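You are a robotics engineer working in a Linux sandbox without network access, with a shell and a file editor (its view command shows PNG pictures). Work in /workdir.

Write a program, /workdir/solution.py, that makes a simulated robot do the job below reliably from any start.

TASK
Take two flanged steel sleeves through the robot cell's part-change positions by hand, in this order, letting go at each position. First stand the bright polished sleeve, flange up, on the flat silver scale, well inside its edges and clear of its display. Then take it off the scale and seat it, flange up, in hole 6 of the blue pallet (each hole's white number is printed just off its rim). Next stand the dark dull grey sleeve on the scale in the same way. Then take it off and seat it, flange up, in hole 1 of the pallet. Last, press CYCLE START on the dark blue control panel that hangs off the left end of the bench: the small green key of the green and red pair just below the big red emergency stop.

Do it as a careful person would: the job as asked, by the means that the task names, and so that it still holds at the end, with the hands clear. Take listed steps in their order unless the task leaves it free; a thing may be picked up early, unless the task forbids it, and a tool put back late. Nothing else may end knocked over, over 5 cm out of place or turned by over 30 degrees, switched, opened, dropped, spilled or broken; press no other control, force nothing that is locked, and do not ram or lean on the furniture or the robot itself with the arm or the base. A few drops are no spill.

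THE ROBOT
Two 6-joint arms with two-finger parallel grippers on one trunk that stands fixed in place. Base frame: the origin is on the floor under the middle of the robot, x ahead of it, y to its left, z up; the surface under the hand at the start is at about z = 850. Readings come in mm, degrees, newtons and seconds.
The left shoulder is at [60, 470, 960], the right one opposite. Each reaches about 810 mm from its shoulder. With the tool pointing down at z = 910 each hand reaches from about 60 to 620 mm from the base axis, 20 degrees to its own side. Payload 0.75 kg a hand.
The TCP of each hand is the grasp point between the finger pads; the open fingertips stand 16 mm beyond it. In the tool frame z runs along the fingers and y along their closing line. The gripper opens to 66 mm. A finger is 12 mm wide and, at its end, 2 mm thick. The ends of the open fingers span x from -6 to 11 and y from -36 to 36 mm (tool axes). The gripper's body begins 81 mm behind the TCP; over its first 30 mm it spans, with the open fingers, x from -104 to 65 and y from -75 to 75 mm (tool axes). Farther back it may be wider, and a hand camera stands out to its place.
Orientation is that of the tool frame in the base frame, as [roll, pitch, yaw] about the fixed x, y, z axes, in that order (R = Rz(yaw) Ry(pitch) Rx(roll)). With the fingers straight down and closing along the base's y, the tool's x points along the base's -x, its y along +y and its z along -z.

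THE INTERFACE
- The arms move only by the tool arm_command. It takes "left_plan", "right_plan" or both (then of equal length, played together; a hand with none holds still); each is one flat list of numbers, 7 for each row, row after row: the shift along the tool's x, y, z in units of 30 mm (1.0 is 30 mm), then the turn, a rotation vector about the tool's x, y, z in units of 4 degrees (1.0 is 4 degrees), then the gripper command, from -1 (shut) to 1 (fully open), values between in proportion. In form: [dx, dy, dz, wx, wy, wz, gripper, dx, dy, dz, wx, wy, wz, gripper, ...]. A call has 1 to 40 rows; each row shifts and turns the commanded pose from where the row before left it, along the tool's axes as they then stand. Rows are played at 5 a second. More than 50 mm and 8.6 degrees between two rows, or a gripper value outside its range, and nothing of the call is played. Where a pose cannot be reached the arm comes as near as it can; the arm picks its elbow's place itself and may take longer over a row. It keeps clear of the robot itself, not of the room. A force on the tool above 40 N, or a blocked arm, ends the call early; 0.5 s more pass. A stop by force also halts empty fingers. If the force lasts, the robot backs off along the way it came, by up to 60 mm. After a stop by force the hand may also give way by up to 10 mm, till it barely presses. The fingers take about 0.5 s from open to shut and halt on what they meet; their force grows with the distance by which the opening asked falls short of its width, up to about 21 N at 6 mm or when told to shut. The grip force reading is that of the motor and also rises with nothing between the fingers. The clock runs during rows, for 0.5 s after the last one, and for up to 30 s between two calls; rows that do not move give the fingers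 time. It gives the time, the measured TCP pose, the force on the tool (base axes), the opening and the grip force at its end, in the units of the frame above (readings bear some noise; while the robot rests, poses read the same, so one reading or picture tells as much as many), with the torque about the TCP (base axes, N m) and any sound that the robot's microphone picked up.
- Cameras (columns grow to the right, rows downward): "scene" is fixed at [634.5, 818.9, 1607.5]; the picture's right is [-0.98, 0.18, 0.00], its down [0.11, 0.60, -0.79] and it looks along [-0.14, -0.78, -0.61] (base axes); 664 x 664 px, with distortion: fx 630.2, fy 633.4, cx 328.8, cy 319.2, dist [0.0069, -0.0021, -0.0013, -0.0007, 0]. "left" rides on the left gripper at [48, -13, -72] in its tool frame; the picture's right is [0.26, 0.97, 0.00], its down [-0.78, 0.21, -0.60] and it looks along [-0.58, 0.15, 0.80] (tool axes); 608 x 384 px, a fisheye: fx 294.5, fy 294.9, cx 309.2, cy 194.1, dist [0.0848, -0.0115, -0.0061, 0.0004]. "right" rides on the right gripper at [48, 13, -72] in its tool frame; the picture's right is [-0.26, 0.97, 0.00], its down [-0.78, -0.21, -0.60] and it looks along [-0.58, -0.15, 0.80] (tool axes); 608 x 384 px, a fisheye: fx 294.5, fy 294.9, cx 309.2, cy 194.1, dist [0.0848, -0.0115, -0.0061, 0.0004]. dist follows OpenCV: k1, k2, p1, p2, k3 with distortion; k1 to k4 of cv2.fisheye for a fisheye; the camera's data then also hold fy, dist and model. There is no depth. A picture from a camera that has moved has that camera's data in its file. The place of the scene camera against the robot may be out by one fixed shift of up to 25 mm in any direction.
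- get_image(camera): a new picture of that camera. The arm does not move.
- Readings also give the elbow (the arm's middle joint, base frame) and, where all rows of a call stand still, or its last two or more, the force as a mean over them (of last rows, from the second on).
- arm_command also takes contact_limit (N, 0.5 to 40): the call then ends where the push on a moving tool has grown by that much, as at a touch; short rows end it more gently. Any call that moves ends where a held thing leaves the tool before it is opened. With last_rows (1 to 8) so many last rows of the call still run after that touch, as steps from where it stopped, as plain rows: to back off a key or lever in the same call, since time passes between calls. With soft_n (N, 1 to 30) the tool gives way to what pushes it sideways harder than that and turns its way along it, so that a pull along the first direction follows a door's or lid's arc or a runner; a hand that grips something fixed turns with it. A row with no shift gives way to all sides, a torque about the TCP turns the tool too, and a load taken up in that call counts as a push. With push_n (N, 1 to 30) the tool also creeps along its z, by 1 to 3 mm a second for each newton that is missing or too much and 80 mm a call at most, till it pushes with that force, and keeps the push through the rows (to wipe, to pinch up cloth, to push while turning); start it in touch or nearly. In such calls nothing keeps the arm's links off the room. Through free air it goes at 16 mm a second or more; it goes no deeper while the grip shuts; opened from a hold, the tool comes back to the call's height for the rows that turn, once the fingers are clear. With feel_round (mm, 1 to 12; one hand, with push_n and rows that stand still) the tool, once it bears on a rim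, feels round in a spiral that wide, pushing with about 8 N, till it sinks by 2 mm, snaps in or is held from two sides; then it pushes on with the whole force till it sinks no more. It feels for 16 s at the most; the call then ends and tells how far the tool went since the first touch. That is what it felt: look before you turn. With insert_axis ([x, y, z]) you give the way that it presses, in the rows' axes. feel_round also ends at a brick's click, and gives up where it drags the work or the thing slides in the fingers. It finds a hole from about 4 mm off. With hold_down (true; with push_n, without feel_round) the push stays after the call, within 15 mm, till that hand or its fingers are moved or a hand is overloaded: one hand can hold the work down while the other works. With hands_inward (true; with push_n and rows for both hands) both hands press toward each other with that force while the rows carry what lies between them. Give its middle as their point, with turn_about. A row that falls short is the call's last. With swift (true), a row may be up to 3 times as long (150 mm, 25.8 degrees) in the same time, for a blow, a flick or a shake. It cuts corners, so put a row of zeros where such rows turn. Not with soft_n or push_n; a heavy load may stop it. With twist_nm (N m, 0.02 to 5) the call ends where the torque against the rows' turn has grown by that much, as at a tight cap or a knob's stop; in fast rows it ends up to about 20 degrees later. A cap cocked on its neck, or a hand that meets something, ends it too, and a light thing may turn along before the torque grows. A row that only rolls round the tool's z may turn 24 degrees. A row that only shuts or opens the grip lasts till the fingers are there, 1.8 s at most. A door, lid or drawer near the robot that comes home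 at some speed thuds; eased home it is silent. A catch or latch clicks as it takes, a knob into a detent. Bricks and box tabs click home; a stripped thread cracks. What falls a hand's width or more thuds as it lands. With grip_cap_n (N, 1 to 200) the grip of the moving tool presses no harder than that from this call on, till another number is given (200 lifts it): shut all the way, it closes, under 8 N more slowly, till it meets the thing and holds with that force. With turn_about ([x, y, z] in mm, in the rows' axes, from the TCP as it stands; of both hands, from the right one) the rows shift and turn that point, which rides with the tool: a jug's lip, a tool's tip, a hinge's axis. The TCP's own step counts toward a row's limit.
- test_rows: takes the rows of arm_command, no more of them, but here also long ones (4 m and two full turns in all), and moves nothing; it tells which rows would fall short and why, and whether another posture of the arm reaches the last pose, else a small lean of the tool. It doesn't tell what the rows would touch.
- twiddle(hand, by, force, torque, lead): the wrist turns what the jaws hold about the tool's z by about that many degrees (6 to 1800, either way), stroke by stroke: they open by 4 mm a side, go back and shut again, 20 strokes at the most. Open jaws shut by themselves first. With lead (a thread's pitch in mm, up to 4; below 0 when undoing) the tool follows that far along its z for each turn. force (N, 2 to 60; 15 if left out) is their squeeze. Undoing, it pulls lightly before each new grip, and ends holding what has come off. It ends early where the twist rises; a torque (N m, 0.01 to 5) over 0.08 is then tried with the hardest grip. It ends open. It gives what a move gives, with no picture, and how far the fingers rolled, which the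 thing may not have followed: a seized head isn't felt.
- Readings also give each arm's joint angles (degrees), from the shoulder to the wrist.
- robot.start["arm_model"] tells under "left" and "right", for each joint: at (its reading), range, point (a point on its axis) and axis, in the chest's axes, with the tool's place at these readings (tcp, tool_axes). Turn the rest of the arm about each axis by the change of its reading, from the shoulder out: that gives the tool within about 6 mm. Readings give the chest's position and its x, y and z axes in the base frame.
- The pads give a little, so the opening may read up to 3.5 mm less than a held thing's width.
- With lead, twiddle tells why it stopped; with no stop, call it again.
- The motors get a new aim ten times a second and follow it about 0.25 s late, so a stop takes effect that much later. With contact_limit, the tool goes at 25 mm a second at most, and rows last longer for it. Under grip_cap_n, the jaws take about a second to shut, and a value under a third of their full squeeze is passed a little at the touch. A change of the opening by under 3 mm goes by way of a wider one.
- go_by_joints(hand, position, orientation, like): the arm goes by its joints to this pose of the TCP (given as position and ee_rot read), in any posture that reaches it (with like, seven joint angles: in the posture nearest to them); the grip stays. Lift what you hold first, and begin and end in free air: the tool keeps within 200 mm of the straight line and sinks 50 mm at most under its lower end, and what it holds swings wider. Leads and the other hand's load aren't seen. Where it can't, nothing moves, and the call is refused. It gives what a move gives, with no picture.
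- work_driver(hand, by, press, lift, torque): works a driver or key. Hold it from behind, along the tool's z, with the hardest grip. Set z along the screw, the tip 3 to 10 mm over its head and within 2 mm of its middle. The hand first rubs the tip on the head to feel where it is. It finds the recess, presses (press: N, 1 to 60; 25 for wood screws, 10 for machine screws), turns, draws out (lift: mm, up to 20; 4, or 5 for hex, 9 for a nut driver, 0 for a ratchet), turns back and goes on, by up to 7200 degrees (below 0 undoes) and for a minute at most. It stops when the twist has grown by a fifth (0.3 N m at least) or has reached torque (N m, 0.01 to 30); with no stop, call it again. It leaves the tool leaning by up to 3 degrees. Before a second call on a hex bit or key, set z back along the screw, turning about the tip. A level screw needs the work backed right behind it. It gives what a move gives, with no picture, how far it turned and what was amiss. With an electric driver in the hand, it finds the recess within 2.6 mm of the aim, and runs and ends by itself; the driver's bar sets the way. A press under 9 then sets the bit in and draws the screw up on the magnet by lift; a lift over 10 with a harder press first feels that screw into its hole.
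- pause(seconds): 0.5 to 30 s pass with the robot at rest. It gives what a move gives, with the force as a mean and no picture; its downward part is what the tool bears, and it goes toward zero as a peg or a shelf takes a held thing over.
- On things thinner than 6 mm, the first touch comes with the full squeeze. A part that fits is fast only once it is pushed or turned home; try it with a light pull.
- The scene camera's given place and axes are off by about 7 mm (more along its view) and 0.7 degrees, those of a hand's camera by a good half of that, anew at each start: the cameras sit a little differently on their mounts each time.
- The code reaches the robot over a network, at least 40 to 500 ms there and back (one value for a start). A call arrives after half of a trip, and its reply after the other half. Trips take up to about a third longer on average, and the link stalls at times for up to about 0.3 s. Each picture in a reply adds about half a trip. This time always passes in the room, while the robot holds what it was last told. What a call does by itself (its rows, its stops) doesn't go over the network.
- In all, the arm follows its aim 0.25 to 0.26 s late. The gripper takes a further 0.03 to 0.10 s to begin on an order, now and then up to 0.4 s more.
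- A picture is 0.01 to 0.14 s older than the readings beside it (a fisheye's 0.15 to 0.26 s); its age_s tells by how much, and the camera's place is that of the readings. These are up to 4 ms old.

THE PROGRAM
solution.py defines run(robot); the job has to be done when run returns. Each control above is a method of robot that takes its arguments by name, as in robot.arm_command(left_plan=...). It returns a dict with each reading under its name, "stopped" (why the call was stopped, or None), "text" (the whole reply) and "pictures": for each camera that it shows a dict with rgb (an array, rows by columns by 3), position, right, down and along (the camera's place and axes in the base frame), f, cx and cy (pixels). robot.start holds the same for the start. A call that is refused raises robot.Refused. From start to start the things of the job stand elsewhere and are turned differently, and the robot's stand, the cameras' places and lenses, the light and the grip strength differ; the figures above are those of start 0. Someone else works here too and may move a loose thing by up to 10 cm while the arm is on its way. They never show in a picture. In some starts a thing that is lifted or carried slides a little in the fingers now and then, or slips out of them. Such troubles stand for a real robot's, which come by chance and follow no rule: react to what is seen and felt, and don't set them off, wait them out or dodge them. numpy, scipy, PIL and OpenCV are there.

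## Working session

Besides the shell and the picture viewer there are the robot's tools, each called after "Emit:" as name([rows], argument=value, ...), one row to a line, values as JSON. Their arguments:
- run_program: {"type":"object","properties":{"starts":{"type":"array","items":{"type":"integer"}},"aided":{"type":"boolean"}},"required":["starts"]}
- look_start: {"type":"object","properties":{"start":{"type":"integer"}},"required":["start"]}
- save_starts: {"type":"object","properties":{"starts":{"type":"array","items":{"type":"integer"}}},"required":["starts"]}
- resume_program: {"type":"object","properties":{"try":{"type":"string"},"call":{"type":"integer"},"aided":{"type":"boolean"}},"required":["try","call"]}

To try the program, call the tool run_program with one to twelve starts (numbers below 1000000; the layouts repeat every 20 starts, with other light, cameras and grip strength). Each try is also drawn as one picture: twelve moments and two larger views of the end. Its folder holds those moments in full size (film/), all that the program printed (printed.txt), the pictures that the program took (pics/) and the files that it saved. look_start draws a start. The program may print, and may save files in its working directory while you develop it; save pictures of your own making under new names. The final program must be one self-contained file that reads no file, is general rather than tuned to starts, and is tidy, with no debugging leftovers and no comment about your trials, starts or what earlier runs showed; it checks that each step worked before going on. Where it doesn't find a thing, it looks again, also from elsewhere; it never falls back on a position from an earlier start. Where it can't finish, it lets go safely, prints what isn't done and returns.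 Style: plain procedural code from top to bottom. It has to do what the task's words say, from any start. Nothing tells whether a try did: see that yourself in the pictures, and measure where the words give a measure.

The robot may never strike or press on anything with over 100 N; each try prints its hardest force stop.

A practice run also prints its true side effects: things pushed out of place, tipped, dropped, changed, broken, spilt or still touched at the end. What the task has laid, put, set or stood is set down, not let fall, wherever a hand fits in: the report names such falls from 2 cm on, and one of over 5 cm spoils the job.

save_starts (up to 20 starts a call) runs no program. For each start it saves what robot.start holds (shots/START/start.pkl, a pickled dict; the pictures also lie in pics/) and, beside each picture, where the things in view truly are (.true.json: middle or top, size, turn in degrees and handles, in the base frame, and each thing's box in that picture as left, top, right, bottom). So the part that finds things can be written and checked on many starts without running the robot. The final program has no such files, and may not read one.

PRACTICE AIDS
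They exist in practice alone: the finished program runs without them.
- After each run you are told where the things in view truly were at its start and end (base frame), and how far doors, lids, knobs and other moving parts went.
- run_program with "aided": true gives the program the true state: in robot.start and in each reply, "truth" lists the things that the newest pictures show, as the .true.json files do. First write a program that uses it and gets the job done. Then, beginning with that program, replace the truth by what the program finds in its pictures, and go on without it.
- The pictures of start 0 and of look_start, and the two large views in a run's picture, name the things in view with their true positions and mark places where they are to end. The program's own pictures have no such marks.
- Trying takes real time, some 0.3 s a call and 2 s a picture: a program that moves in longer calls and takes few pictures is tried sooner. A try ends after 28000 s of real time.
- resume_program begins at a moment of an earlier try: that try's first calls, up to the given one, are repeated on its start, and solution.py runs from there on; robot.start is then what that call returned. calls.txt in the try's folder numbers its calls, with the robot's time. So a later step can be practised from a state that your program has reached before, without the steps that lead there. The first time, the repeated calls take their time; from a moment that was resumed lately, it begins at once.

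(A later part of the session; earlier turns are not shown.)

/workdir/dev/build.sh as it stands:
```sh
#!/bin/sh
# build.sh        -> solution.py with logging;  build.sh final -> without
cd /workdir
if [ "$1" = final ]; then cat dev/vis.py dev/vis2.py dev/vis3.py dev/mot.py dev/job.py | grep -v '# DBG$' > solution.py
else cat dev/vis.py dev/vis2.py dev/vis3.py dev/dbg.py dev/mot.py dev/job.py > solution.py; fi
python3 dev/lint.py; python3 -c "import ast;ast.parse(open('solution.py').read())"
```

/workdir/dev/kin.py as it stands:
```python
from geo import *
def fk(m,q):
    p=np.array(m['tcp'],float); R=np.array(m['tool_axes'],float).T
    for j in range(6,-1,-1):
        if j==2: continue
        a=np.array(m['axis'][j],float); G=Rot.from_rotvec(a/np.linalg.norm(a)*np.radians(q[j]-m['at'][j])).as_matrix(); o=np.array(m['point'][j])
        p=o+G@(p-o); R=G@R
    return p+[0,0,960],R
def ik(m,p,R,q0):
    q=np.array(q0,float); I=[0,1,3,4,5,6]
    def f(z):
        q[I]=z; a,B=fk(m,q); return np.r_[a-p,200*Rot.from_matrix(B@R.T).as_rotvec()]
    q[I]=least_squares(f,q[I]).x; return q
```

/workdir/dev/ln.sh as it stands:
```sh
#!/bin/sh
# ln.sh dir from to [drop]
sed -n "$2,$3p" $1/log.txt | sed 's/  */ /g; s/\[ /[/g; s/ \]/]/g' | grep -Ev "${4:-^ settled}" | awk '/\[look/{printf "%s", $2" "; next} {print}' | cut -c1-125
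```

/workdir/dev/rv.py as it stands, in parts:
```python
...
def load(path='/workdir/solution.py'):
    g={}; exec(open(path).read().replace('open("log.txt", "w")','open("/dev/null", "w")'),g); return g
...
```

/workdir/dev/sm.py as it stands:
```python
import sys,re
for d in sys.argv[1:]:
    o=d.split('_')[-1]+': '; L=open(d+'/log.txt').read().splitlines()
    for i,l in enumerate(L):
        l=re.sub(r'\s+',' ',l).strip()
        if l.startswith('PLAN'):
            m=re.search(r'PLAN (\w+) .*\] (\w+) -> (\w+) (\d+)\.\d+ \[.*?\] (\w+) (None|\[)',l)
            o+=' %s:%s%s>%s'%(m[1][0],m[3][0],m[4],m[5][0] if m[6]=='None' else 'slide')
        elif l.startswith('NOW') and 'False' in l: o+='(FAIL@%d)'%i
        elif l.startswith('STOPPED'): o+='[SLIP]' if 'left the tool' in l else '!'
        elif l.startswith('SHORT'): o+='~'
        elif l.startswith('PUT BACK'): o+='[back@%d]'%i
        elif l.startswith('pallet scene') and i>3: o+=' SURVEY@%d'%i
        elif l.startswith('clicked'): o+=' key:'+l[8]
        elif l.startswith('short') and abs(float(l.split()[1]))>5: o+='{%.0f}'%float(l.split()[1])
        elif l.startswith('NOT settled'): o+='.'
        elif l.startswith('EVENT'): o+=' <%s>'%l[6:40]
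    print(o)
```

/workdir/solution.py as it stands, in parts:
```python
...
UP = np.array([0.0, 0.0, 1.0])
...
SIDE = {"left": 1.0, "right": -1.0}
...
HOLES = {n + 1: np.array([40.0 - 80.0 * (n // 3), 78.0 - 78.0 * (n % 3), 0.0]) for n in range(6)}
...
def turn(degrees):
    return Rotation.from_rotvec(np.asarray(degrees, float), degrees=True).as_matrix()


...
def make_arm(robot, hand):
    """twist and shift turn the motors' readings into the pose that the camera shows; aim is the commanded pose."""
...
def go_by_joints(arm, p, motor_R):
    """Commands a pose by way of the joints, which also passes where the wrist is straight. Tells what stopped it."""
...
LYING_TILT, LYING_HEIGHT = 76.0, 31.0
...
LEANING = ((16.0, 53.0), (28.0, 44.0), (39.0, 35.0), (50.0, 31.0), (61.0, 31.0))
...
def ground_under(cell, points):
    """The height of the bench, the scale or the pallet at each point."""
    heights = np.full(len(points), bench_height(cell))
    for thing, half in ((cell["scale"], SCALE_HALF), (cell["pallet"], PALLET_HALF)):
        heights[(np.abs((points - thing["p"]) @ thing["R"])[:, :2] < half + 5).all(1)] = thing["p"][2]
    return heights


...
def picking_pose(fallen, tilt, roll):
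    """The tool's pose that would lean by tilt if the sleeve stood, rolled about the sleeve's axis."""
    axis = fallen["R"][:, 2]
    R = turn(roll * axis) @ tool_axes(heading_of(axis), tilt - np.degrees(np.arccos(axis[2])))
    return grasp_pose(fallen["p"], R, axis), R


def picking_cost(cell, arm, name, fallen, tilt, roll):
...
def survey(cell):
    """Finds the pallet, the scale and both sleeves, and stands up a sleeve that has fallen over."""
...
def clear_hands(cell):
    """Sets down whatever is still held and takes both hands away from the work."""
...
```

Emit:
run_program(starts=[5014,5012,5006], aided=true)

```text
start 5014: the program ran to its end; ended at 666 s after 373 calls; force stops 0; side effects: none; picture: runs/031_start5014/film.png
truly, at the start (base frame, mm): polished sleeve middle [380.0, 197.0, 889.0], turned -90.0 degrees; bench scale pan top [368.0, -111.0, 868.0], turned -90.0 degrees; pallet nest 6 top [300.0, 41.0, 858.0], turned -90.0 degrees; dull sleeve middle [561.0, 39.0, 881.0], turned 179.0 degrees; pallet nest 1 top [380.0, 197.0, 858.0], turned -90.0 degrees; cycle start key middle [780.0, 424.0, 1118.0], slid to -0.0 (shut 0.0, open 2.0); path clear button middle [540.0, -438.0, 916.0], slid to -0.0 (shut 0.0, open 4.0); path selector middle [555.0, -385.0, 919.0], turned to 40.0 degrees (shut 0.0, open 120.0); touch pad five middle [535.0, -290.0, 911.0], slid to -0.0 (shut 0.0, open 5.0); fixture key middle [487.0, -190.0, 941.0], turned -90.0 degrees; fixture key ring middle [471.0, -190.0, 930.0], turned to 0.0 degrees (shut 0.0, open 360.0); parts pallet middle [340.0, 119.0, 865.0], turned -90.0 degrees; fixture key switch middle [501.0, -190.0, 941.0], turned to -0.0 degrees (shut 0.0, open 90.0);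 plain spare fixture key middle [471.0, -190.0, 909.0], turned to 0.0 degrees (shut 0.0, open 80.0); bench scale tare button middle [264.0, -166.0, 869.0], slid to -0.0 (shut 0.0, open 2.0); touch pad six middle [655.0, -310.0, 991.0], slid to -0.0 (shut 0.0, open 5.0)
truly, at the end (base frame, mm): polished sleeve middle [302.0, 43.0, 889.0], turned -89.0 degrees; bench scale pan top [368.0, -111.0, 868.0], turned -90.0 degrees; pallet nest 6 top [300.0, 41.0, 858.0], turned -90.0 degrees; dull sleeve middle [381.0, 196.0, 889.0], turned 155.0 degrees; pallet nest 1 top [380.0, 197.0, 858.0], turned -90.0 degrees; cycle start key middle [780.0, 424.0, 1118.0], slid to -0.0 (shut 0.0, open 2.0); path clear button middle [540.0, -438.0, 916.0], slid to -0.0 (shut 0.0, open 4.0); path selector middle [555.0, -385.0, 919.0], turned to 40.0 degrees (shut 0.0, open 120.0); touch pad five middle [535.0, -290.0, 911.0], slid to -0.0 (shut 0.0, open 5.0); fixture key middle [487.0, -190.0, 941.0], turned -90.0 degrees; fixture key switch middle [501.0, -190.0, 941.0], turned to -0.0 degrees (shut 0.0, open 90.0); plain spare fixture key middle [471.0, -190.0, 909.0], turned to 0.0 degrees (shut 0.0, open 80.0); bench scale tare button middle [264.0, -166.0, 869.0], slid to -0.0 (shut 0.0, open 2.0); touch pad six middle [655.0, -310.0, 991.0], slid to -0.0 (shut 0.0, open 5.0); touch pad three middle [585.0, -190.0, 961.0], slid to -0.0 (shut 0.0, open 5.0); control emergency stop middle [745.0, 421.0, 1192.0], slid to 0.0 (shut 0.0, open 6.0)
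truly, parts that move: cycle start key slides from 0 (shut) to 2 (open) mm: -0 at the start, -0 to 1.6 on the way, -0 at the end; path clear button slides from 0 (shut) to 4 (open) mm: -0 at the start, -0 to -0 on the way, -0 at the end; path selector turns from 0 (shut) to 120 (open) degrees: 40 at the start, 40 to 40 on the way, 40 at the end; touch pad five slides from 0 (shut) to 5 (open) mm: -0 at the start, -0 to -0 on the way, -0 at the end; fixture key ring turns from 0 (shut) to 360 (open) degrees: 0 at the start, 0 to 0 on the way, 0 at the end; fixture key switch turns from 0 (shut) to 90 (open) degrees: -0 at the start, -0 to -0 on the way, -0 at the end; plain spare fixture key turns from 0 (shut) to 80 (open) degrees: 0 at the start, 0 to 0 on the way, 0 at the end; bench scale tare button slides from 0 (shut) to 2 (open) mm: -0 at the start, -0 to -0 on the way, -0 at the end

start 5012: the program ran to its end; ended at 1000 s after 503 calls; force stops 0; side effects: none; picture: runs/031_start5012/film.png
truly, at the start (base frame, mm): polished sleeve middle [491.0, 180.0, 881.0], turned -90.0 degrees; bench scale pan top [368.0, -151.0, 868.0], turned -90.0 degrees; pallet nest 6 top [300.0, 1.0, 858.0], turned -90.0 degrees; dull sleeve middle [511.0, -51.0, 881.0], turned -80.0 degrees; pallet nest 1 top [380.0, 157.0, 858.0], turned -90.0 degrees; cycle start key middle [780.0, 374.0, 1118.0], slid to -0.0 (shut 0.0, open 2.0); path clear button middle [540.0, -488.0, 916.0], slid to -0.0 (shut 0.0, open 4.0); path selector middle [555.0, -435.0, 919.0], turned to 40.0 degrees (shut 0.0, open 120.0); fixture key middle [487.0, -240.0, 941.0], turned -90.0 degrees; touch pad five middle [535.0, -340.0, 911.0], slid to -0.0 (shut 0.0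, open 5.0); fixture key switch middle [501.0, -240.0, 941.0], turned to -0.0 degrees (shut 0.0, open 90.0); plain spare fixture key middle [471.0, -240.0, 909.0], turned to 0.0 degrees (shut 0.0, open 80.0); bench scale tare button middle [264.0, -206.0, 869.0], slid to -0.0 (shut 0.0, open 2.0); touch pad six middle [655.0, -360.0, 991.0], slid to -0.0 (shut 0.0, open 5.0); touch pad three middle [585.0, -240.0, 961.0], slid to -0.0 (shut 0.0, open 5.0); bench scale middle [350.0, -151.0, 859.0], turned -90.0 degrees
truly, at the end (base frame, mm): polished sleeve middle [302.0, 3.0, 889.0], turned -101.0 degrees; bench scale pan top [368.0, -151.0, 868.0], turned -90.0 degrees; pallet nest 6 top [300.0, 1.0, 858.0], turned -90.0 degrees; dull sleeve middle [395.0, 5.0, 896.0], turned -84.0 degrees; pallet nest 1 top [380.0, 157.0, 858.0], turned -90.0 degrees; cycle start key middle [780.0, 374.0, 1118.0], slid to -0.0 (shut 0.0, open 2.0); path clear button middle [540.0, -488.0, 916.0], slid to -0.0 (shut 0.0, open 4.0); path selector middle [555.0, -435.0, 919.0], turned to 40.0 degrees (shut 0.0, open 120.0); fixture key middle [487.0, -240.0, 941.0], turned -90.0 degrees; touch pad five middle [535.0, -340.0, 911.0], slid to -0.0 (shut 0.0, open 5.0); fixture key switch middle [501.0, -240.0, 941.0], turned to -0.0 degrees (shut 0.0, open 90.0); plain spare fixture key middle [471.0, -240.0, 909.0], turned to 0.0 degrees (shut 0.0, open 80.0); bench scale tare button middle [264.0, -206.0, 869.0], slid to -0.0 (shut 0.0, open 2.0); touch pad six middle [655.0, -360.0, 991.0], slid to -0.0 (shut 0.0, open 5.0); touch pad three middle [585.0, -240.0, 961.0], slid to -0.0 (shut 0.0, open 5.0); bench scale middle [350.0, -151.0, 859.0], turned -90.0 degrees
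truly, parts that move: cycle start key slides from 0 (shut) to 2 (open) mm: -0 at the start, -0 to -0 on the way, -0 at the end; path clear button slides from 0 (shut) to 4 (open) mm: -0 at the start, -0 to -0 on the way, -0 at the end; path selector turns from 0 (shut) to 120 (open) degrees: 40 at the start, 40 to 40 on the way, 40 at the end; touch pad five slides from 0 (shut) to 5 (open) mm: -0 at the start, -0 to -0 on the way, -0 at the end; fixture key switch turns from 0 (shut) to 90 (open) degrees: -0 at the start, -0 to -0 on the way, -0 at the end; plain spare fixture key turns from 0 (shut) to 80 (open) degrees: 0 at the start, 0 to 0 on the way, 0 at the end; bench scale tare button slides from 0 (shut) to 2 (open) mm: -0 at the start, -0 to -0 on the way, -0 at the end; touch pad six slides from 0 (shut) to 5 (open) mm: -0 at the start, -0 to -0 on the way, -0 at the end
Stopped, because a sleeve was found neither standing nor lying where a hand can pick it up. Not done: stand the dull sleeve on the scale; seat the dull sleeve in hole 1; check both seats; press CYCLE START.

start 5006: the program ran to its end; ended at 520 s after 339 calls; force stops 1, the hardest at 40 N; side effects: none; picture: runs/031_start5006/film.png
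truly, at the start (base frame, mm): polished sleeve middle [504.0, 175.0, 881.0], turned -140.0 degrees; bench scale pan top [418.0, -133.0, 868.0], turned -90.0 degrees; pallet nest 6 top [350.0, 19.0, 858.0], turned -90.0 degrees; dull sleeve middle [640.0, 67.0, 881.0], turned -180.0 degrees; pallet nest 1 top [430.0, 175.0, 858.0], turned -90.0 degrees; cycle start key middle [830.0, 374.0, 1118.0], slid to -0.0 (shut 0.0, open 2.0); path clear button middle [590.0, -488.0, 916.0], slid to -0.0 (shut 0.0, open 4.0); path selector middle [605.0, -435.0, 919.0], turned to 40.0 degrees (shut 0.0, open 120.0); parts pallet middle [390.0, 97.0, 865.0], turned -90.0 degrees; fixture key middle [537.0, -240.0, 941.0], turned -90.0 degrees; fixture key ring middle [521.0, -240.0, 930.0], turned to 0.0 degrees (shut 0.0, open 360.0); touch pad five middle [585.0, -340.0, 911.0], slid to -0.0 (shut 0.0, open 5.0); bench scale tare button middle [314.0, -188.0, 869.0], slid to -0.0 (shut 0.0, open 2.0); plain spare fixture key middle [521.0, -240.0, 909.0], turned to 0.0 degrees (shut 0.0, open 80.0)
truly, at the end (base frame, mm): polished sleeve middle [350.0, 21.0, 889.0], turned -159.0 degrees; bench scale pan top [418.0, -133.0, 868.0], turned -90.0 degrees; pallet nest 6 top [350.0, 19.0, 858.0], turned -90.0 degrees; dull sleeve middle [430.0, 173.0, 889.0], turned 166.0 degrees; pallet nest 1 top [430.0, 175.0, 858.0], turned -90.0 degrees; cycle start key middle [830.0, 374.0, 1118.0], slid to -0.0 (shut 0.0, open 2.0); path clear button middle [590.0, -488.0, 916.0], slid to -0.0 (shut 0.0, open 4.0); path selector middle [605.0, -435.0, 919.0], turned to 40.0 degrees (shut 0.0, open 120.0); fixture key middle [537.0, -240.0, 941.0], turned -90.0 degrees; touch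 pad five middle [585.0, -340.0, 911.0], slid to -0.0 (shut 0.0, open 5.0); bench scale tare button middle [314.0, -188.0, 869.0], slid to -0.0 (shut 0.0, open 2.0); plain spare fixture key middle [521.0, -240.0, 909.0], turned to 0.0 degrees (shut 0.0, open 80.0)
truly, parts that move: cycle start key slides from 0 (shut) to 2 (open) mm: -0 at the start, -0 to 1.6 on the way, -0 at the end; path clear button slides from 0 (shut) to 4 (open) mm: -0 at the start, -0 to -0 on the way, -0 at the end; path selector turns from 0 (shut) to 120 (open) degrees: 40 at the start, 40 to 40 on the way, 40 at the end; fixture key ring turns from 0 (shut) to 360 (open) degrees: 0 at the start, 0 to 0 on the way, 0 at the end; touch pad five slides from 0 (shut) to 5 (open) mm: -0 at the start, -0 to -0 on the way, -0 at the end; bench scale tare button slides from 0 (shut) to 2 (open) mm: -0 at the start, -0 to -0 on the way, -0 at the end; plain spare fixture key turns from 0 (shut) to 80 (open) degrees: 0 at the start, 0 to 0 on the way, 0 at the end; touch pad one slides from 0 (shut) to 5 (open) mm: -0 at the start, -0 to -0 on the way, -0 at the end
```

```bash
cd /workdir && python3 dev/sm.py runs/031_* | cut -c1-900; grep -n "STOPPED\|SOUND\|EVENT" runs/031_start5012/log.txt | cut -c1-200 | head -30
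```

```text
start5006:  p:l16>p p:r39>s p:r24>6 d:l58>p <slide [-72. 90. -0.] 109.37 True 5> d:l40>s. d:r40>p d:l20>1! key:T
start5012:  p:l15>p p:r28>s p:r15>6. d:l50>p <slide [-24. 114. -0.] 99.55 True 2> d:l30>p d:r33>s[SLIP](FAIL@219) SURVEY@220 <fallen ['left', 28, 0] inf [418.3 > <fallen ['left', 28, 0] inf [418.6 > SURVEY@255 <fallen ['left', 28, 0] inf [418.1 > SURVEY@293 <fallen ['left', 28, 0] inf [418.1 > <fallen ['left', 28, 0] inf [418.7 > SURVEY@328 <fallen ['left', 28, 0] inf [418.2 > <fallen ['left', 28, 0] inf [418.4 >
start5014:  p:l40>s p:r23>6 d:l40>s <slide [-42. 42. -0.] 59.19 True 51> SURVEY@110 d:l55>p <slide [-72. 96. -0.] 113.83 True 6> d:l40>s[SLIP](FAIL@171) SURVEY@172 d:l40>s d:l40>p d:l15>1. key:T
141:EVENT slide [-24. 114.  -0.] 99.55 True 21.45
217:STOPPED stopped in row 13 (right hand): the held thing left the tool; the commanded pose is now th [374.9 -68.1 984.1] [ -8.1 -11.5  -4.4]
244:EVENT fallen ['left', 28, 0] inf [418.3   7.8 902.6] 17.90 58.60
249:EVENT fallen ['left', 28, 0] inf [418.6   7.3 901.6] 17.46 59.07
279:EVENT fallen ['left', 28, 0] inf [418.1   7.5 902.7] 18.07 58.46
317:EVENT fallen ['left', 28, 0] inf [418.1   7.9 903. ] 17.99 58.63
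322:EVENT fallen ['left', 28, 0] inf [418.7   7.  902.1] 17.45 59.06
352:EVENT fallen ['left', 28, 0] inf [418.2   7.3 902.3] 17.95 58.64
357:EVENT fallen ['left', 28, 0] inf [418.4   6.7 901.6] 17.43 59.09
```

```bash
cd /workdir && cat dev/vis3.py dev/exp7.py; grep -l "left the tool" runs/*/log.txt; ls runs/*/log.txt | wc -l; sh dev/ln.sh runs/031_start5012 205 222; sh dev/ln.sh runs/031_start5014 160 173
```

```text
# A whole sleeve as its radius at depths below the flange's top, and its circular edges as radius and depth.
PROFILE = ((0.0, 12.0, 12.1, 17.0, 22.0, SLEEVE_HEIGHT),
           (FLANGE_RADIUS, FLANGE_RADIUS, 20.0, 20.0, BODY_RADIUS, BODY_RADIUS))
SLEEVE_EDGES = ((28.8, 0.3), (28.8, 11.8), (20.0, 12.1), (17.3, 61.7), (19.9, 0.0), (10.9, 0.0), (10.9, 62.0))


def sleeve_model(view, p, R, spacing=2.0):
    """The edges and the outline of a sleeve in any pose that show from this view."""
    toward = (view["p"] - p) @ R
    parts = [ring(radius, int(6.3 * radius / spacing), -depth) for radius, depth in SLEEVE_EDGES]
    for radius, first, last in ((FLANGE_RADIUS, 1.0, 11.0), (BODY_RADIUS, 23.0, 60.0)):
        for side in (1, -1):
            angle = np.arctan2(toward[1], toward[0]) + side * np.arccos(min(radius / np.hypot(*toward[:2]), 1.0))
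            rim = radius * np.array([np.cos(angle), np.sin(angle), 0])
            parts.append(segment(rim - first * UP, rim - last * UP, int(1.5 * (last - first) / spacing)))
    points, tangents = joined(parts)
    rays = points[:, None] + unit(toward - points)[:, None] * np.geomspace(2, 70, 14)[:, None]
    hidden = (np.hypot(rays[..., 0], rays[..., 1]) < np.interp(-rays[..., 2], *PROFILE, left=0, right=0) - 0.3).any(1)
    return points[~hidden], tangents[~hidden], np.zeros((~hidden).sum())


def fit_sleeve(view, p, R, slack=(6, 6, 4, 5, 5, 8)):
    """Pose of the top face of a sleeve that may lean or lie, starting from one that is a little off."""
    pixels_per_mm = view["f"] / np.linalg.norm(p - view["p"])
    for distances in ((4, 3, 2), (1.5, 1, 1)):
        reaches = [max(2, mm * pixels_per_mm) for mm in distances]
        fit = fit_edges(view, view["rgb"], sleeve_model(view, p, R), p, R, slack, reaches, 5)
        p, R = fit["p"], fit["R"]
    return fit


def grain_maps(view, blur):
    """Which way the picture's edges run, as cosine and sine of the doubled angle, and where the view is free."""
    image = np.log(view["rgb"] + 20)
    gx, gy = (cv2.Sobel(image, cv2.CV_32F, *order, scale=0.125) for order in ((1, 0), (0, 1)))
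    weight = view["free"] / ((gx * gx + gy * gy).mean(2) + 0.015 ** 2)
    maps = np.stack([(gx * gx - gy * gy).mean(2) * weight, (2 * gx * gy).mean(2) * weight, view["free"]], -1)
    return np.pad(cv2.GaussianBlur(maps, (0, 0), blur), ((1, 1), (1, 1), (0, 0)))


def likeness(view, maps, tops, R, spacing):
    """For a sleeve at each of the tops, how well the picture follows its sides, its rims and its streaks of light."""
    p = tops.mean(0)
    points, tangents, _ = sleeve_model(view, p, R, spacing)
    sides = np.abs(tangents[:, 2]) > 0.5
    rims = [turn((heading_of((view["p"] - p) @ R) + angle) * UP) @ [BODY_RADIUS, 0, 0] for angle in (-45, -15, 15, 45)]
    streaks = joined([segment(rim - 28 * UP, rim - 58 * UP, 5) for rim in rims])
    scores = []
    for model in ((points[sides], tangents[sides]), (points[~sides], tangents[~sides]), streaks):
        x, y = outline(view, model, p, R)[1].T
        column, row = np.moveaxis(project(view, model[0] @ R.T + tops[:, None]).round().astype(int) + 1, -1, 0)
        even, odd, free = np.moveaxis(maps[row.clip(0, len(maps) - 1), column.clip(0, maps.shape[1] - 1)], -1, 0)
        scores.append((even * (x * x - y * y) + odd * 2 * x * y).sum(1) / np.maximum(free.sum(1), 0.7 * len(x) + 1))
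    return np.array(scores)


def find_sleeve(view, guesses):
    """What is most like a sleeve near the guesses (groups of tops, each with axes), or None if none is in view."""
    guesses = [(tops, R) for tops, R in guesses if sample(view["free"], project(view, tops)).mean() > 0.3]
    if not guesses:
        return None
    distance = np.median([np.linalg.norm(tops[0] - view["p"]) for tops, _ in guesses])
    coarse, fine = grain_maps(view, 1.2 * view["f"] / distance), grain_maps(view, 0.5)
    candidates = []
    for tops, R in guesses:
        parts = likeness(view, coarse, tops, R, 5.0)
        score = parts.min(0) + parts[1] + 0.3 * parts[0]
        candidates.append((score.max(), tops[score.argmax()], R))
    fits = [fit_sleeve(view, p, R) for _, p, R in sorted(candidates, key=lambda candidate: -candidate[0])[:25]]
    for fit in fits:
        fit["match"] = fit["share"] + likeness(view, fine, fit["p"][None], fit["R"], 2.0).min()
    dbg("   sleeve", fs(max(fits, key=lambda fit: fit["match"] * min(fit["seen"], 150))))  # DBG
    return max(fits, key=lambda fit: fit["match"] * min(fit["seen"], 150))


def run(robot):
    cell = dict(robot=robot, arms={hand: make_arm(robot, hand) for hand in SIDE}, scene_shift=np.zeros(3), sleeves={}, mishaps=[], set_at={})
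    survey(cell)
    rng = np.random.default_rng(int(abs(robot.start["pictures"]["scene"]["position"][0]) * 10))
    def truth(s):
        r = robot.get_image(camera="scene")
        t = [(t["name"][0], t["centre"], t["tilt"]) for t in r["truth"] if "sleeve" in t["name"]]
        print(s, t); dbg("EVENT truth", s, t)
    for attempt in range(4):
        name = "polished" if attempt % 2 == 0 or np.linalg.norm((cell["sleeves"]["dull"] - cell["arms"]["left"]["shoulder"]) * LEVEL) > 620 else "dull"
        arm = use(cell, "left")
        if not grasp(cell, arm, name, max(25.0, tilt_to_reach(arm, cell["sleeves"][name], LOADED_REACH))):
            survey(cell); continue
        while True:
            off = rng.uniform(-35, 70), rng.uniform(-110, 60)
            spot = cell["pallet"]["p"] + [*off, 62]
            if np.linalg.norm((spot - arm["shoulder"]) * LEVEL) < 600 and all(np.linalg.norm((spot - o) * LEVEL) > 100 for o in others(cell, name)):
                break
        carry(cell, arm, name, spot)
        a = rng.uniform(0, 6.28)
        nudge(arm, 0 * UP, 40 * np.array([np.cos(a), np.sin(a), 0]), 14.0)
        set_grip(arm, 1.0); arm["held"] = None
        cell["sleeves"][name] = arm["p"]
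        nudge(arm, 50 * UP, speed=15.0)
        park(arm); truth("dropped")
        cell["mishaps"] = []
        try:
            survey(cell)
        except Unfinished as e:
            print(e); truth("failed"); break
        truth("after")
    clear_hands(cell)
runs/008_start9/log.txt
runs/018_start9/log.txt
runs/021_start84/log.txt
runs/022_start104/log.txt
runs/022_start96/log.txt
runs/024_start122/log.txt
runs/025_start128/log.txt
runs/031_start5012/log.txt
runs/031_start5014/log.txt
83
 sight [382.7 38.5 933.3] [0.8 -0. -0.3] sh 0.80 n 236 off [-0.8 -0.5 -0.9]
grasp off [0.4 -0.3 0.7] reach 520.14
opening 57.20
 lift [0. 0. 20.4] lag [-1. -1.6 -8.6] [0.5 0.5 2.3] 57.20 [0. 0. 0.]
 lift [0.4 0.5 20.4] lag [-1.4 -2.1 -16.6] [-4.5 -6.8 -5.7] 57.20 [0.2 -0.1 -0.]
 lift [0.7 0.9 15.9] lag [-2. -2.9 -20.1] [-7.7 -12.9 -9.4] 57.20 [0.8 -0.4 -0.]
 lift [0.5 -0.1 14.7] lag [-2.4 -2.6 -26.9] [2.5 6.1 -6.4] 57.20 [0.5 -0.4 -0.1]
 lift [0.3 -1. 11.2] lag [-2.6 -1.6 -31.4] [-3.9 -5.6 -11.5] 57.20 [0.4 -0.4 -0.]
 lift [-0.5 -0.8 10.3] lag [-2. -1. -38.5] [5.3 9.3 -10.5] 57.20 [0.4 -0.2 -0.1]
 lift [-1.2 0.2 5.3] lag [-0.9 -1.4 -41.5] [7.5 11.7 -12.3] 57.20 [0. -0.1 -0.1]
 lift [-0.5 1.5 0.3] lag [-0.7 -2.8 -44.5] [1.6 2.8 -14.7] 57.20 [0.4 -0.4 -0.1]
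STOPPED stopped in row 13 (right hand): the held thing left the tool; the commanded pose is now th [374.9 -68.1 984.1] [-8.1 
 lift [0. 0. -32.3] lag [0. 0. 0.] [-8.1 -11.5 -4.4] 0.00 [0. 0. 0.]
 lift [0. 0. -32.3] lag [0. 0. 0.] [-8.1 -11.5 -4.4] 0.00 [0. 0. 0.]
NOW dull False [374.9 -68.1 984.1] bench
pallet scene [342.7 79.3 873.] [-0.4 0.4 -0.5] sh 0.80 n 276
29 
 lift [0.1 -1.2 42.7] lag [-3.3 3.7 -23.4] [4.6 -2.7 -6.3] 56.90 [-0.4 -0.7 -0.5]
 lift [0.8 0.6 41.9] lag [-4.1 2.8 -30.6] [5.8 -3.2 -8.6] 56.90 [-0.2 -0.7 0.1]
 lift [0.7 0.6 41.3] lag [-4.6 2.4 -38.] [2.5 -3.5 -13.2] 56.90 [-0.2 -0.6 0.1]
 lift [-0.1 0.8 38.4] lag [-4.4 1.7 -43.1] [0.3 -1. -16.8] 56.90 [-0.2 -0.6 0.1]
 lift [-2.5 -0.9 27.6] lag [-1.9 2.7 -40.3] [11.7 -6.9 -12.2] 56.90 [-0.2 0.6 -0.3]
 lift [0.9 0.8 21.9] lag [-3.3 1.8 -42.6] [2.2 -1.8 -15.] 56.90 [0.2 -0.4 0.2]
 lift [-0.9 -0.5 12.] lag [-2.2 2.4 -40.7] [6.5 -3.8 -13.5] 56.90 [0.1 0.4 -0.1]
 lift [-0.9 -0.9 5.8] lag [-1.5 3.2 -42.5] [1.1 0.4 -15.8] 56.90 [-0.2 -0.1 -0.1]
 lift [0. 0.7 -1.9] lag [-1.7 2.3 -42.8] [1.6 -1.4 -14.9] 56.90 [0.1 -0. 0.3]
STOPPED stopped in row 20 (left hand): the held thing left the tool; the commanded pose is now the [436. 2.5 989.4] [5.3 -7.1
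 lift [0. 0. -31.2] lag [0. 0. 0.] [5.3 -7.1 3.9] 0.00 [0. 0. 0.]
 lift [0. 0. -31.2] lag [0. 0. 0.] [5.3 -7.1 3.9] 0.00 [0. 0. 0.]
NOW dull False [436. 2.5 989.4] bench
pallet scene [339. 128.6 879.3] [-0.7 -0.3 -0.4] sh 0.92 n 306
```

```bash
cd /workdir && python3 dev/sm.py runs/018_start9 runs/021_start84 runs/024_start122 runs/025_start128 | cut -c1-420; sed -n 1,140p dev/vis.py
```

```text
start9:  p:l15>p. p:r30>s SURVEY@58 p:r22>s p:r15>6 d:l40>s. d:r36>p d:l15>1[SLIP](FAIL@252) SURVEY@253
start84:  <truth dropped [('p', [389.0, -44.0> SURVEY@38 <lying left (1, 40, 0) 20.91 [398.8>! <stood False> SURVEY@110 <lying right (-1, 40, 6) 30.54 [381> SURVEY@139 <lying left (1, 35, 0) 47.55 [383. >[SLIP] <swung 15.42 [ 338.7 17.8 1003.3] [> <stood False> SURVEY@195 <truth after [('p', [350.0, -2.0, 9> <truth dropped [('p', [300.0, -47.0> SURVEY@231 <truth after [('p', [300.0, -47.0, > SURVEY@260 SURVEY@288
start122:  p:l30>p[SLIP](FAIL@37) SURVEY@38 p:l30>p. p:r15>s p:r15>6 d:l60>p <slide [-42. 108. -0.] 100.87 True > d:l40>p <slide [-54. 24. -0.] 57.61 True 42> d:l29>p d:r24>s d:r24>p d:l15>1. key:T
start128:  p:l22>p[SLIP](FAIL@37) SURVEY@38 <fallen ['left', 40, 0] 10.23 [376.>!. SURVEY@78 <fallen ['left', 44, 12] 57.29 [383>. <stood True> SURVEY@144 p:r29>s p:r15>6 d:l60>p <slide [-42. 120. -0.] 108.54 True > d:l40>p <slide [-42. 30. -0.] 51.35 True 67> d:l29>p d:r30>s{6} d:r28>p d:l22>1.. key:T
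"""Takes two flanged sleeves over the scale into their holes in the pallet, then presses CYCLE START.

The file runs from geometry and edge fitting, through finding each thing and moving an arm, to the steps of the job.
Lengths are in mm and angles in degrees. A pose is a place p and axes R; a sleeve's place is the middle of its top.
"""
import cv2
import numpy as np
from scipy.ndimage import map_coordinates
from scipy.spatial.transform import Rotation

UP = np.array([0.0, 0.0, 1.0])
BENCH_Z = 850.0
SIDE = {"left": 1.0, "right": -1.0}

PALLET_HALF = np.array([83.5, 119.0])
PALLET_TOP = 30.0
HOLE_RADIUS = 19.2
HOLES = {n + 1: np.array([40.0 - 80.0 * (n // 3), 78.0 - 78.0 * (n % 3), 0.0]) for n in range(6)}


def unit(v):
    return v / np.linalg.norm(v, axis=-1, keepdims=True)


def turn(degrees):
    return Rotation.from_rotvec(np.asarray(degrees, float), degrees=True).as_matrix()


def turn_of(R):
    return Rotation.from_matrix(R).as_rotvec(degrees=True)


def heading_of(v):
    return np.degrees(np.arctan2(v[1], v[0]))


def ring(radius, count, z=0.0):
    """Points and counter-clockwise tangents of a level circle."""
    a = np.linspace(0, 2 * np.pi, count, endpoint=False)
    return (np.c_[radius * np.cos(a), radius * np.sin(a), np.full(count, z)],
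            np.c_[-np.sin(a), np.cos(a), np.zeros(count)])


def segment(a, b, count, first=0.04, last=0.96):
    a, b = np.array(a, float), np.array(b, float)
    return a + np.linspace(first, last, count)[:, None] * (b - a), np.tile(unit(b - a), (count, 1))


def joined(parts):
    return tuple(np.concatenate(column) for column in zip(*parts))


def make_view(picture):
    axes = np.stack([picture["right"], picture["down"], picture["along"]], 1)
    view = dict(picture, R=Rotation.from_matrix(axes).as_matrix(), p=np.array(picture["position"], float))
    view["rgb"] = cv2.GaussianBlur(np.asarray(picture["rgb"], np.float32), (0, 0), 0.6)
    view["free"] = cv2.erode(np.ones(view["rgb"].shape[:2], np.float32), np.ones((7, 7)), borderValue=0)
    return view


def project(view, points):
    x, y, z = np.moveaxis((points - view["p"]) @ view["R"], -1, 0)
    k = view.get("dist", np.zeros(5))
    if view.get("model") == "fisheye":
        r = np.hypot(x, y) + 1e-9
        t = np.minimum(np.arctan2(r, z), 1.6)
        s = t * np.polyval([k[3], k[2], k[1], k[0], 1], t * t) / r
        u, v = x * s, y * s
    else:
        a, b = np.clip([x, y] / np.maximum(z, 1e-3), -2, 2)
        r2 = a * a + b * b
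        s = np.polyval([k[4], k[1], k[0], 1], r2)
        u = a * s + 2 * k[2] * a * b + k[3] * (r2 + 2 * a * a)
        v = b * s + 2 * k[3] * a * b + k[2] * (r2 + 2 * b * b)
    return np.stack([view["f"] * u + view["cx"], view.get("fy", view["f"]) * v + view["cy"]], -1)


def sample(image, pixels):
    at = [pixels[..., 1], pixels[..., 0]]
    if image.ndim == 2:
        return map_coordinates(image, at, order=1, mode="nearest")
    return np.stack([map_coordinates(image[..., c], at, order=1, mode="nearest") for c in range(3)], -1)


def outline(view, model, p, R):
    """Pixels of a model's edge points and the edges' normals in the picture."""
    points = model[0] @ R.T + p
    pixels = project(view, points)
    along = unit(project(view, points + 0.1 * model[1] @ R.T) - pixels + 1e-12)
    return pixels, np.c_[-along[:, 1], along[:, 0]]


def find_edges(image, pixels, normals, signs, reach):
    """Offset and strength of the best step along each normal: rising (1), falling (-1) or either (0)."""
    steps = np.arange(-reach - 1, reach + 1.01, 0.5)
    profile = sample(image, pixels[:, None] + steps[:, None] * normals[:, None])
    change = profile[:, 4:] - profile[:, :-4]
    steps = steps[2:-2]
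    if image.ndim == 2:
        change = change[..., None]
    strength = np.where(signs[:, None] == 0, np.sqrt((change ** 2).mean(2)), signs[:, None] * change.mean(2))
    best = (strength * (1 - 0.5 * (steps / reach) ** 2)).argmax(1).clip(1, len(steps) - 2)
    before, peak, after = (strength[np.arange(len(best)), best + d] for d in (-1, 0, 1))
    fine = np.clip(0.5 * (before - after) / np.minimum(before - 2 * peak + after, -1e-6), -1, 1)
    return steps[best] + 0.5 * fine, peak


def fit_edges(view, image, model, p, R, slack, reaches, contrast):
    """Moves a model (points, tangents, signs) from the pose p, R till its edges lie on the picture's.

    slack gives how far the pose may be off (3 shifts, 3 turns). Returns the pose, the share of the
    visible points that lie on an edge, and the number of visible points."""
    def posed(x):
        return p + x[:3], turn(x[3:]) @ R

    def pixels_at(x):
        shift, axes = posed(x)
        return project(view, model[0] @ axes.T + shift)

    x, slack = np.zeros(6), np.asarray(slack, float)
    for reach in reaches:
        pixels, normals = outline(view, model, *posed(x))
        offsets, strength = find_edges(image, pixels, normals, model[2], reach)
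        visible = sample(view["free"], pixels) > 0.5
        usable = visible & (strength > contrast)
        targets = pixels + offsets[:, None] * normals
        scale = max(0.3 * reach, 0.5)
        for _ in range(3):
            now = pixels_at(x)
            error = ((now - targets) * normals).sum(1)
            J = np.stack([((pixels_at(x + 0.01 * d) - now) * normals).sum(1) / 0.01 for d in np.eye(6)], 1)
            weight = usable / (1 + (error / scale) ** 2) / (2 * scale) ** 2
            x = x - np.linalg.solve(J.T * weight @ J + np.diag(slack ** -2), J.T * weight @ error + x / slack ** 2)
    on_edge = usable & (np.abs(error) < 0.9)
    return dict(p=posed(x)[0], R=posed(x)[1], share=on_edge.sum() / max(visible.sum(), 1), seen=visible.sum())


def top_view(view, image, centre, half, step):
    """The picture as it lies on the level plane through centre: x runs down the rows, y along them."""
    span = np.arange(-half, half + 0.01, step)
```

```bash
cd /workdir && cat > dev/exp11.py <<'E'


def resumed(robot, first, sleeves):
    import pickle
    from PIL import Image
    start = dict(robot.start)
    saved = pickle.load(open("/workdir/shots/14/start.pkl", "rb"))
    start["arm_model"] = saved["arm_model"]; start["chest position"] = saved["chest position"]
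    for hand in SIDE:
        start.update(robot.go_by_joints(hand=hand, position=[300, 470 * SIDE[hand], 1160], orientation=[180, 0, 180], like=[0, -19, 0, 91, 0, 109, 0]))
    start["pictures"] = {hand: robot.get_image(camera=hand)["pictures"][hand] for hand in SIDE}
    robot.start.clear(); robot.start.update(start)
    cell = dict(robot=robot, arms={hand: make_arm(robot, hand) for hand in SIDE}, scene_shift=np.zeros(3), sleeves={k: np.array(v, float) for k, v in sleeves.items()}, mishaps=[], set_at={})
    cell["first_picture"] = cv2.GaussianBlur(np.asarray(Image.open(first).convert("RGB"), np.float32), (0, 0), 0.6)
    return cell


def run(robot):
    cell = resumed(robot, "/workdir/runs/030_start5014/pics/001_scene.png", dict(polished=[380, 110, 980], dull=[561, 39, 912]))
    cell["mishaps"] = [("right", "fallen")] * 9
    try:
        survey(cell)
    except Unfinished as e:
        print(e)
    clear_hands(cell)
E
sh dev/build.sh && cat dev/exp11.py >> solution.py
```

```text
(no output)
```

Emit:
resume_program(try="030_start5014", call=45, aided=true)

```text
start 5014: the program ran to its end; ended at 683 s after 275 calls; force stops 0; side effects: none; picture: runs/032_start5014/film.png
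truly, at the start (base frame, mm): polished sleeve middle [380.0, 197.0, 889.0], turned -90.0 degrees; bench scale pan top [368.0, -111.0, 868.0], turned -90.0 degrees; pallet nest 6 top [300.0, 41.0, 858.0], turned -90.0 degrees; dull sleeve middle [561.0, 39.0, 881.0], turned 179.0 degrees; pallet nest 1 top [380.0, 197.0, 858.0], turned -90.0 degrees; cycle start key middle [780.0, 424.0, 1118.0], slid to -0.0 (shut 0.0, open 2.0); path clear button middle [540.0, -438.0, 916.0], slid to -0.0 (shut 0.0, open 4.0); path selector middle [555.0, -385.0, 919.0], turned to 40.0 degrees (shut 0.0, open 120.0); touch pad five middle [535.0, -290.0, 911.0], slid to -0.0 (shut 0.0, open 5.0); fixture key middle [487.0, -190.0, 941.0], turned -90.0 degrees; fixture key ring middle [471.0, -190.0, 930.0], turned to 0.0 degrees (shut 0.0, open 360.0); parts pallet middle [340.0, 119.0, 865.0], turned -90.0 degrees; fixture key switch middle [501.0, -190.0, 941.0], turned to -0.0 degrees (shut 0.0, open 90.0); plain spare fixture key middle [471.0, -190.0, 909.0], turned to 0.0 degrees (shut 0.0, open 80.0); bench scale tare button middle [264.0, -166.0, 869.0], slid to -0.0 (shut 0.0, open 2.0); touch pad six middle [655.0, -310.0, 991.0], slid to -0.0 (shut 0.0, open 5.0)
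truly, at the end (base frame, mm): polished sleeve middle [389.0, 108.0, 896.0], turned -80.0 degrees; bench scale pan top [368.0, -111.0, 868.0], turned -90.0 degrees; pallet nest 6 top [300.0, 42.0, 858.0], turned -90.0 degrees; dull sleeve middle [561.0, 39.0, 881.0], turned 179.0 degrees; pallet nest 1 top [380.0, 198.0, 858.0], turned -90.0 degrees; path clear button middle [540.0, -438.0, 916.0], slid to -0.0 (shut 0.0, open 4.0); path selector middle [555.0, -385.0, 919.0], turned to 40.0 degrees (shut 0.0, open 120.0); touch pad five middle [535.0, -290.0, 911.0], slid to -0.0 (shut 0.0, open 5.0); fixture key middle [487.0, -190.0, 941.0], turned -90.0 degrees; fixture key ring middle [471.0, -190.0, 930.0], turned to 0.0 degrees (shut 0.0, open 360.0); fixture key switch middle [501.0, -190.0, 941.0], turned to -0.0 degrees (shut 0.0, open 90.0); plain spare fixture key middle [471.0, -190.0, 909.0], turned to 0.0 degrees (shut 0.0, open 80.0); bench scale tare button middle [264.0, -166.0, 869.0], slid to -0.0 (shut 0.0, open 2.0); touch pad six middle [655.0, -310.0, 991.0], slid to -0.0 (shut 0.0, open 5.0); touch pad three middle [585.0, -190.0, 961.0], slid to -0.0 (shut 0.0, open 5.0); control emergency stop middle [745.0, 421.0, 1192.0], slid to 0.0 (shut 0.0, open 6.0)
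truly, parts that move: cycle start key slides from 0 (shut) to 2 (open) mm: -0 at the start, -0 to -0 on the way, -0 at the end; path clear button slides from 0 (shut) to 4 (open) mm: -0 at the start, -0 to -0 on the way, -0 at the end; path selector turns from 0 (shut) to 120 (open) degrees: 40 at the start, 40 to 40 on the way, 40 at the end; touch pad five slides from 0 (shut) to 5 (open) mm: -0 at the start, -0 to -0 on the way, -0 at the end; fixture key ring turns from 0 (shut) to 360 (open) degrees: 0 at the start, 0 to 0 on the way, 0 at the end; fixture key switch turns from 0 (shut) to 90 (open) degrees: -0 at the start, -0 to -0 on the way, -0 at the end; plain spare fixture key turns from 0 (shut) to 80 (open) degrees: 0 at the start, 0 to 0 on the way, 0 at the end; bench scale tare button slides from 0 (shut) to 2 (open) mm: -0 at the start, -0 to -0 on the way, -0 at the end
a sleeve was found neither standing nor lying where a hand can pick it up
```

```bash
cd /workdir && python3 dev/sm.py runs/032_*; n=$(grep -n "EVENT fallen" runs/032_start5014/log.txt | head -1 | cut -d: -f1); sh dev/ln.sh runs/032_start5014 $((n-5)) $((n+22)) XXX; cat dev/jq.py
```

```text
start5014:  <fallen ['left', 44, 18] 59.13 [381> <true [('p', [389.0, 108.0, 896.0],> <stood False>[SLIP] SURVEY@48 <fallen ['left', 28, 0] inf [403.4 > <fallen ['left', 28, 0] inf [403.9 > SURVEY@85 <fallen ['left', 28, 0] inf [403.8 > <fallen ['left', 28, 0] inf [403.8 > <fallen ['left', 36, 336] 37.47 [41> SURVEY@123 <fallen ['left', 28, 0] inf [404. 9> <fallen ['left', 28, 0] inf [403.6 >
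shines -0.78
10  sleeve [381. 86.5 909.7] [45.1 46.3 -78.4] sh 0.67 n 326 match 1.180
11  sleeve [381.8 88.4 914.3] [44.4 49.7 -82.3] sh 0.67 n 210 match 1.250
EVENT fallen ['left', 44, 18] 59.13 [381.8 88.4 914.3] -87.59 60.34
12  sleeve [378.4 88.1 908.2] [42.7 51.9 -85.9] sh 0.76 n 322 match 1.274
 settled 2 [-0.5 0.7 -0.1] lag [2.3 0.2 -23.1]
13  sleeve [378.8 87.2 908.6] [43.3 50.8 -84.5] sh 0.79 n 308 match 1.199
 settled 2 [0.2 -0.7 -1.3] lag [2.4 0.1 -20.6]
14  sleeve [378.8 87.3 909.] [43.2 50.8 -84.5] sh 0.71 n 310 match 1.051
 settled 6 [-0. 0.6 -0.8] lag [2.2 2.8 -2.2]
grasp off [0.4 -0.1 0.9] reach 542.98
opening 55.70
 lift [0. 0. 40.] lag [2.9 2.7 -2.5] [-7.2 13.6 2.5] 55.70 [0. 0. 0.]
 lift [1.2 0. 38.8] lag [1.7 2.7 -9.3] [-12.9 22.1 -7.5] 55.70 [0. -0.4 -0.1]
 lift [0.7 0.3 33.] lag [1.2 2.4 -11.5] [-12.2 21.1 -7.3] 55.70 [-0.4 -0.5 0.1]
 lift [0.5 -0.1 31.6] lag [0.8 2.5 -18.1] [-6.6 10.2 -9.1] 55.70 [-0.5 -0.4 0.2]
 lift [0.4 -0.3 31.] lag [0.5 2.8 -25.5] [-2.8 5.8 -10.7] 55.70 [-0.6 -0.4 0.1]
 lift [0.4 -0.5 28.8] lag [0.2 3.2 -31.3] [-1.6 2.8 -13.8] 55.70 [-0.7 -0.4 -0.]
 lift [-1.3 4.3 3.] lag [1.6 -1.2 -13.5] [6.4 -10.3 0.7] 0.20 [1.8 1.5 0.4]
EVENT true [('p', [389.0, 108.0, 896.0], 60), ('d', [561.0, 39.0, 881.0], 0)] tool tilt 20.75 open 0.20
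 lower [0. 0. 0.] lag [1.6 -1.2 -13.5] [6.4 -10.3 0.7] 0.20
EVENT stood False
STOPPED stopped in row 1 (left hand): the held thing left the tool; the commanded pose is now the [381.1 84.6 944.6] [0.5 -0.
import sys,pickle; sys.path.insert(0,'/workdir/dev')
import numpy as np
np.set_printoptions(suppress=True,precision=1,linewidth=200)
from kin import *
S=pickle.load(open('/workdir/shots/0/start.pkl','rb'))
def show(d,pat,n,skip=0):
    C=pickle.load(open(d+'/calls.pkl','rb')); L=open(d+'/log.txt').read().split('\n')
    line=[i for i,l in enumerate(L) if pat in l][0]
    C=[c for c in C if c['line']>line]
    i=[k for k,c in enumerate(C) if c['held']][0]
    for c in C[i+skip:i+skip+n]:
        m=S['arm_model'][c['hand']]; q=np.array(c['q']); p,R=fk(m,q)
        qa=ik(m,c['aim']+(p-c['p']),c['aim_R'],q)
        # joint torques from force only
        t=[]
        for j in (1,3):
            e=np.zeros(7); e[j]=0.01; t.append(-(fk(m,q+e)[0]-p)@c['F']/np.radians(0.01)/1000)
        print(c['hand'][0],'q2 %.2f q4 %.2f q6 %.2f'%(q[1],q[3],q[5]),'| lag %.2f %.2f %.2f'%tuple((q-qa)[[1,3,5]]),'| tau %.1f %.1f'%tuple(t),'| z %.0f'%c['p'][2],'rho %.0f'%(605.8*np.cos(np.radians(q[3]-11.3)/2)),'F %.0f'%np.linalg.norm(c['F']),'STOP' if c['stopped'] else '')
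if __name__=='__main__': show(sys.argv[1],sys.argv[2],int(sys.argv[3]),int(sys.argv[4]) if len(sys.argv)>4 else 0)
```

```bash
cd /workdir && sh dev/build.sh final && cat > dev/t30.py <<'E'
import sys,glob,json; sys.path[:0]=['/workdir/dev','/workdir']
from solution import *
from multiprocessing import Pool
def layout(n):
    out={}
    for f in glob.glob(f'/workdir/shots/{n}/pics/*.true.json'):
        T=json.load(open(f)); T=T if isinstance(T,list) else [t for v in T.values() if isinstance(v,list) for t in v if isinstance(t,dict)]
        for t in T:
            out[t['name']]=np.array(t.get('top',t.get('centre')),float)
    S=out['bench scale pan']-[18,0,0]
    return S+[-10,230,12],S
def mkcell(n):
    P,S=layout(n)
    arms={h:dict(hand=h,shoulder=np.array([60,470*s,960.]),twist=np.eye(3)) for h,s in SIDE.items()}
    return dict(arms=arms,pallet=dict(p=P,R=np.eye(3)),scale=dict(p=S,R=np.eye(3)),sleeves={},mishaps=[])
def sample_pose(cell,rng,kind):
    R=turn(rng.uniform(0,360)*UP)
    if kind=='hole':
        tilt,height=LEANING[rng.choice([1,2,3,4,4,4])]
        foot=cell['pallet']['p']+HOLES[rng.integers(1,7)]
        return dict(p=foot+R@[62*np.sin(np.radians(tilt))-10,0,height],R=R@turn([0,tilt,0]))
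    while True:
        off={'pallet':[rng.uniform(-60,60),rng.uniform(-95,95),0],'scale':[rng.uniform(-30,90),rng.uniform(-290,-170),0],'bench':[rng.uniform(120,200),rng.uniform(-90,60),0]}[kind]
        mid=cell['pallet']['p']+off; top=mid+R@[25,0,0]
        top[2]=ground_under(cell,mid[None])[0]+LYING_HEIGHT
        return dict(p=top,R=R@turn([0,LYING_TILT,0]))
def best(cell,f,tilts):
    o=[]
    for h,a in cell['arms'].items():
        for t in tilts:
            for r in range(0,360,6):
                c=picking_cost(cell,a,'x',f,t,r)
                if np.isfinite(c) and picking_pose(f,t,r)[1][2,2]<-0.5: o.append((c-abs(t-36),h,t,r))
    return min(o) if o else None
def one(a):
    rng=np.random.default_rng(a[0]); cell=mkcell(a[0]%20); f=sample_pose(cell,rng,a[1])
    return best(cell,f,range(28,45,4)),best(cell,f,range(48,57,4)),best(cell,f,range(52,125,8))
if __name__=='__main__':
    print(sorted({tuple(layout(n)[0][:2]) for n in range(20)}))
    for kind in ('hole','pallet','scale','bench'):
        r=Pool(8).map(one,[(i,kind) for i in range(160)])
        print(kind,'direct %.2f  +56 %.2f any %.2f'%(np.mean([x[0] is not None for x in r]),np.mean([x[0] is not None or x[1] is not None for x in r]),np.mean([x[0] is not None or x[2] is not None for x in r])),
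          'alphas',np.percentile([x[2][2] for x in r if x[0] is None and x[2]],[10,50,90]),'costs direct',np.percentile([x[0][0] for x in r if x[0]],[10,50,90]).round(),'turn',np.percentile([x[2][0] for x in r if x[0] is None and x[2]],[10,50,90]).round())
E
OMP_NUM_THREADS=1 timeout 550 python3 dev/t30.py; nproc
```

```text
[(np.float64(328.0), np.float64(40.0)), (np.float64(328.0), np.float64(90.0)), (np.float64(334.0), np.float64(40.0)), (np.float64(340.0), np.float64(-32.0)), (np.float64(340.0), np.float64(51.0)), (np.float64(340.0), np.float64(54.0)), (np.float64(340.0), np.float64(79.0)), (np.float64(340.0), np.float64(81.0)), (np.float64(340.0), np.float64(92.0)), (np.float64(340.0), np.float64(96.0)), (np.float64(340.0), np.float64(119.0)), (np.float64(342.0), np.float64(-10.0)), (np.float64(349.0), np.float64(40.0)), (np.float64(351.0), np.float64(40.0)), (np.float64(390.0), np.float64(-24.0)), (np.float64(390.0), np.float64(14.0)), (np.float64(390.0), np.float64(21.0)), (np.float64(390.0), np.float64(35.0)), (np.float64(390.0), np.float64(55.0)), (np.float64(390.0), np.float64(97.0))]
hole direct 0.94  +56 0.97 any 1.00 alphas [ 67.2  92.  108.8] costs direct [ 4. 11. 35.] turn [1. 5. 8.]
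pallet direct 0.85  +56 0.90 any 1.00 alphas [ 92. 108. 124.] costs direct [ 7. 10. 46.] turn [ 1.  6. 11.]
scale direct 0.60  +56 0.61 any 0.96 alphas [ 92. 116. 124.] costs direct [ 5.  8. 32.] turn [ 5. 11. 22.]
2
```

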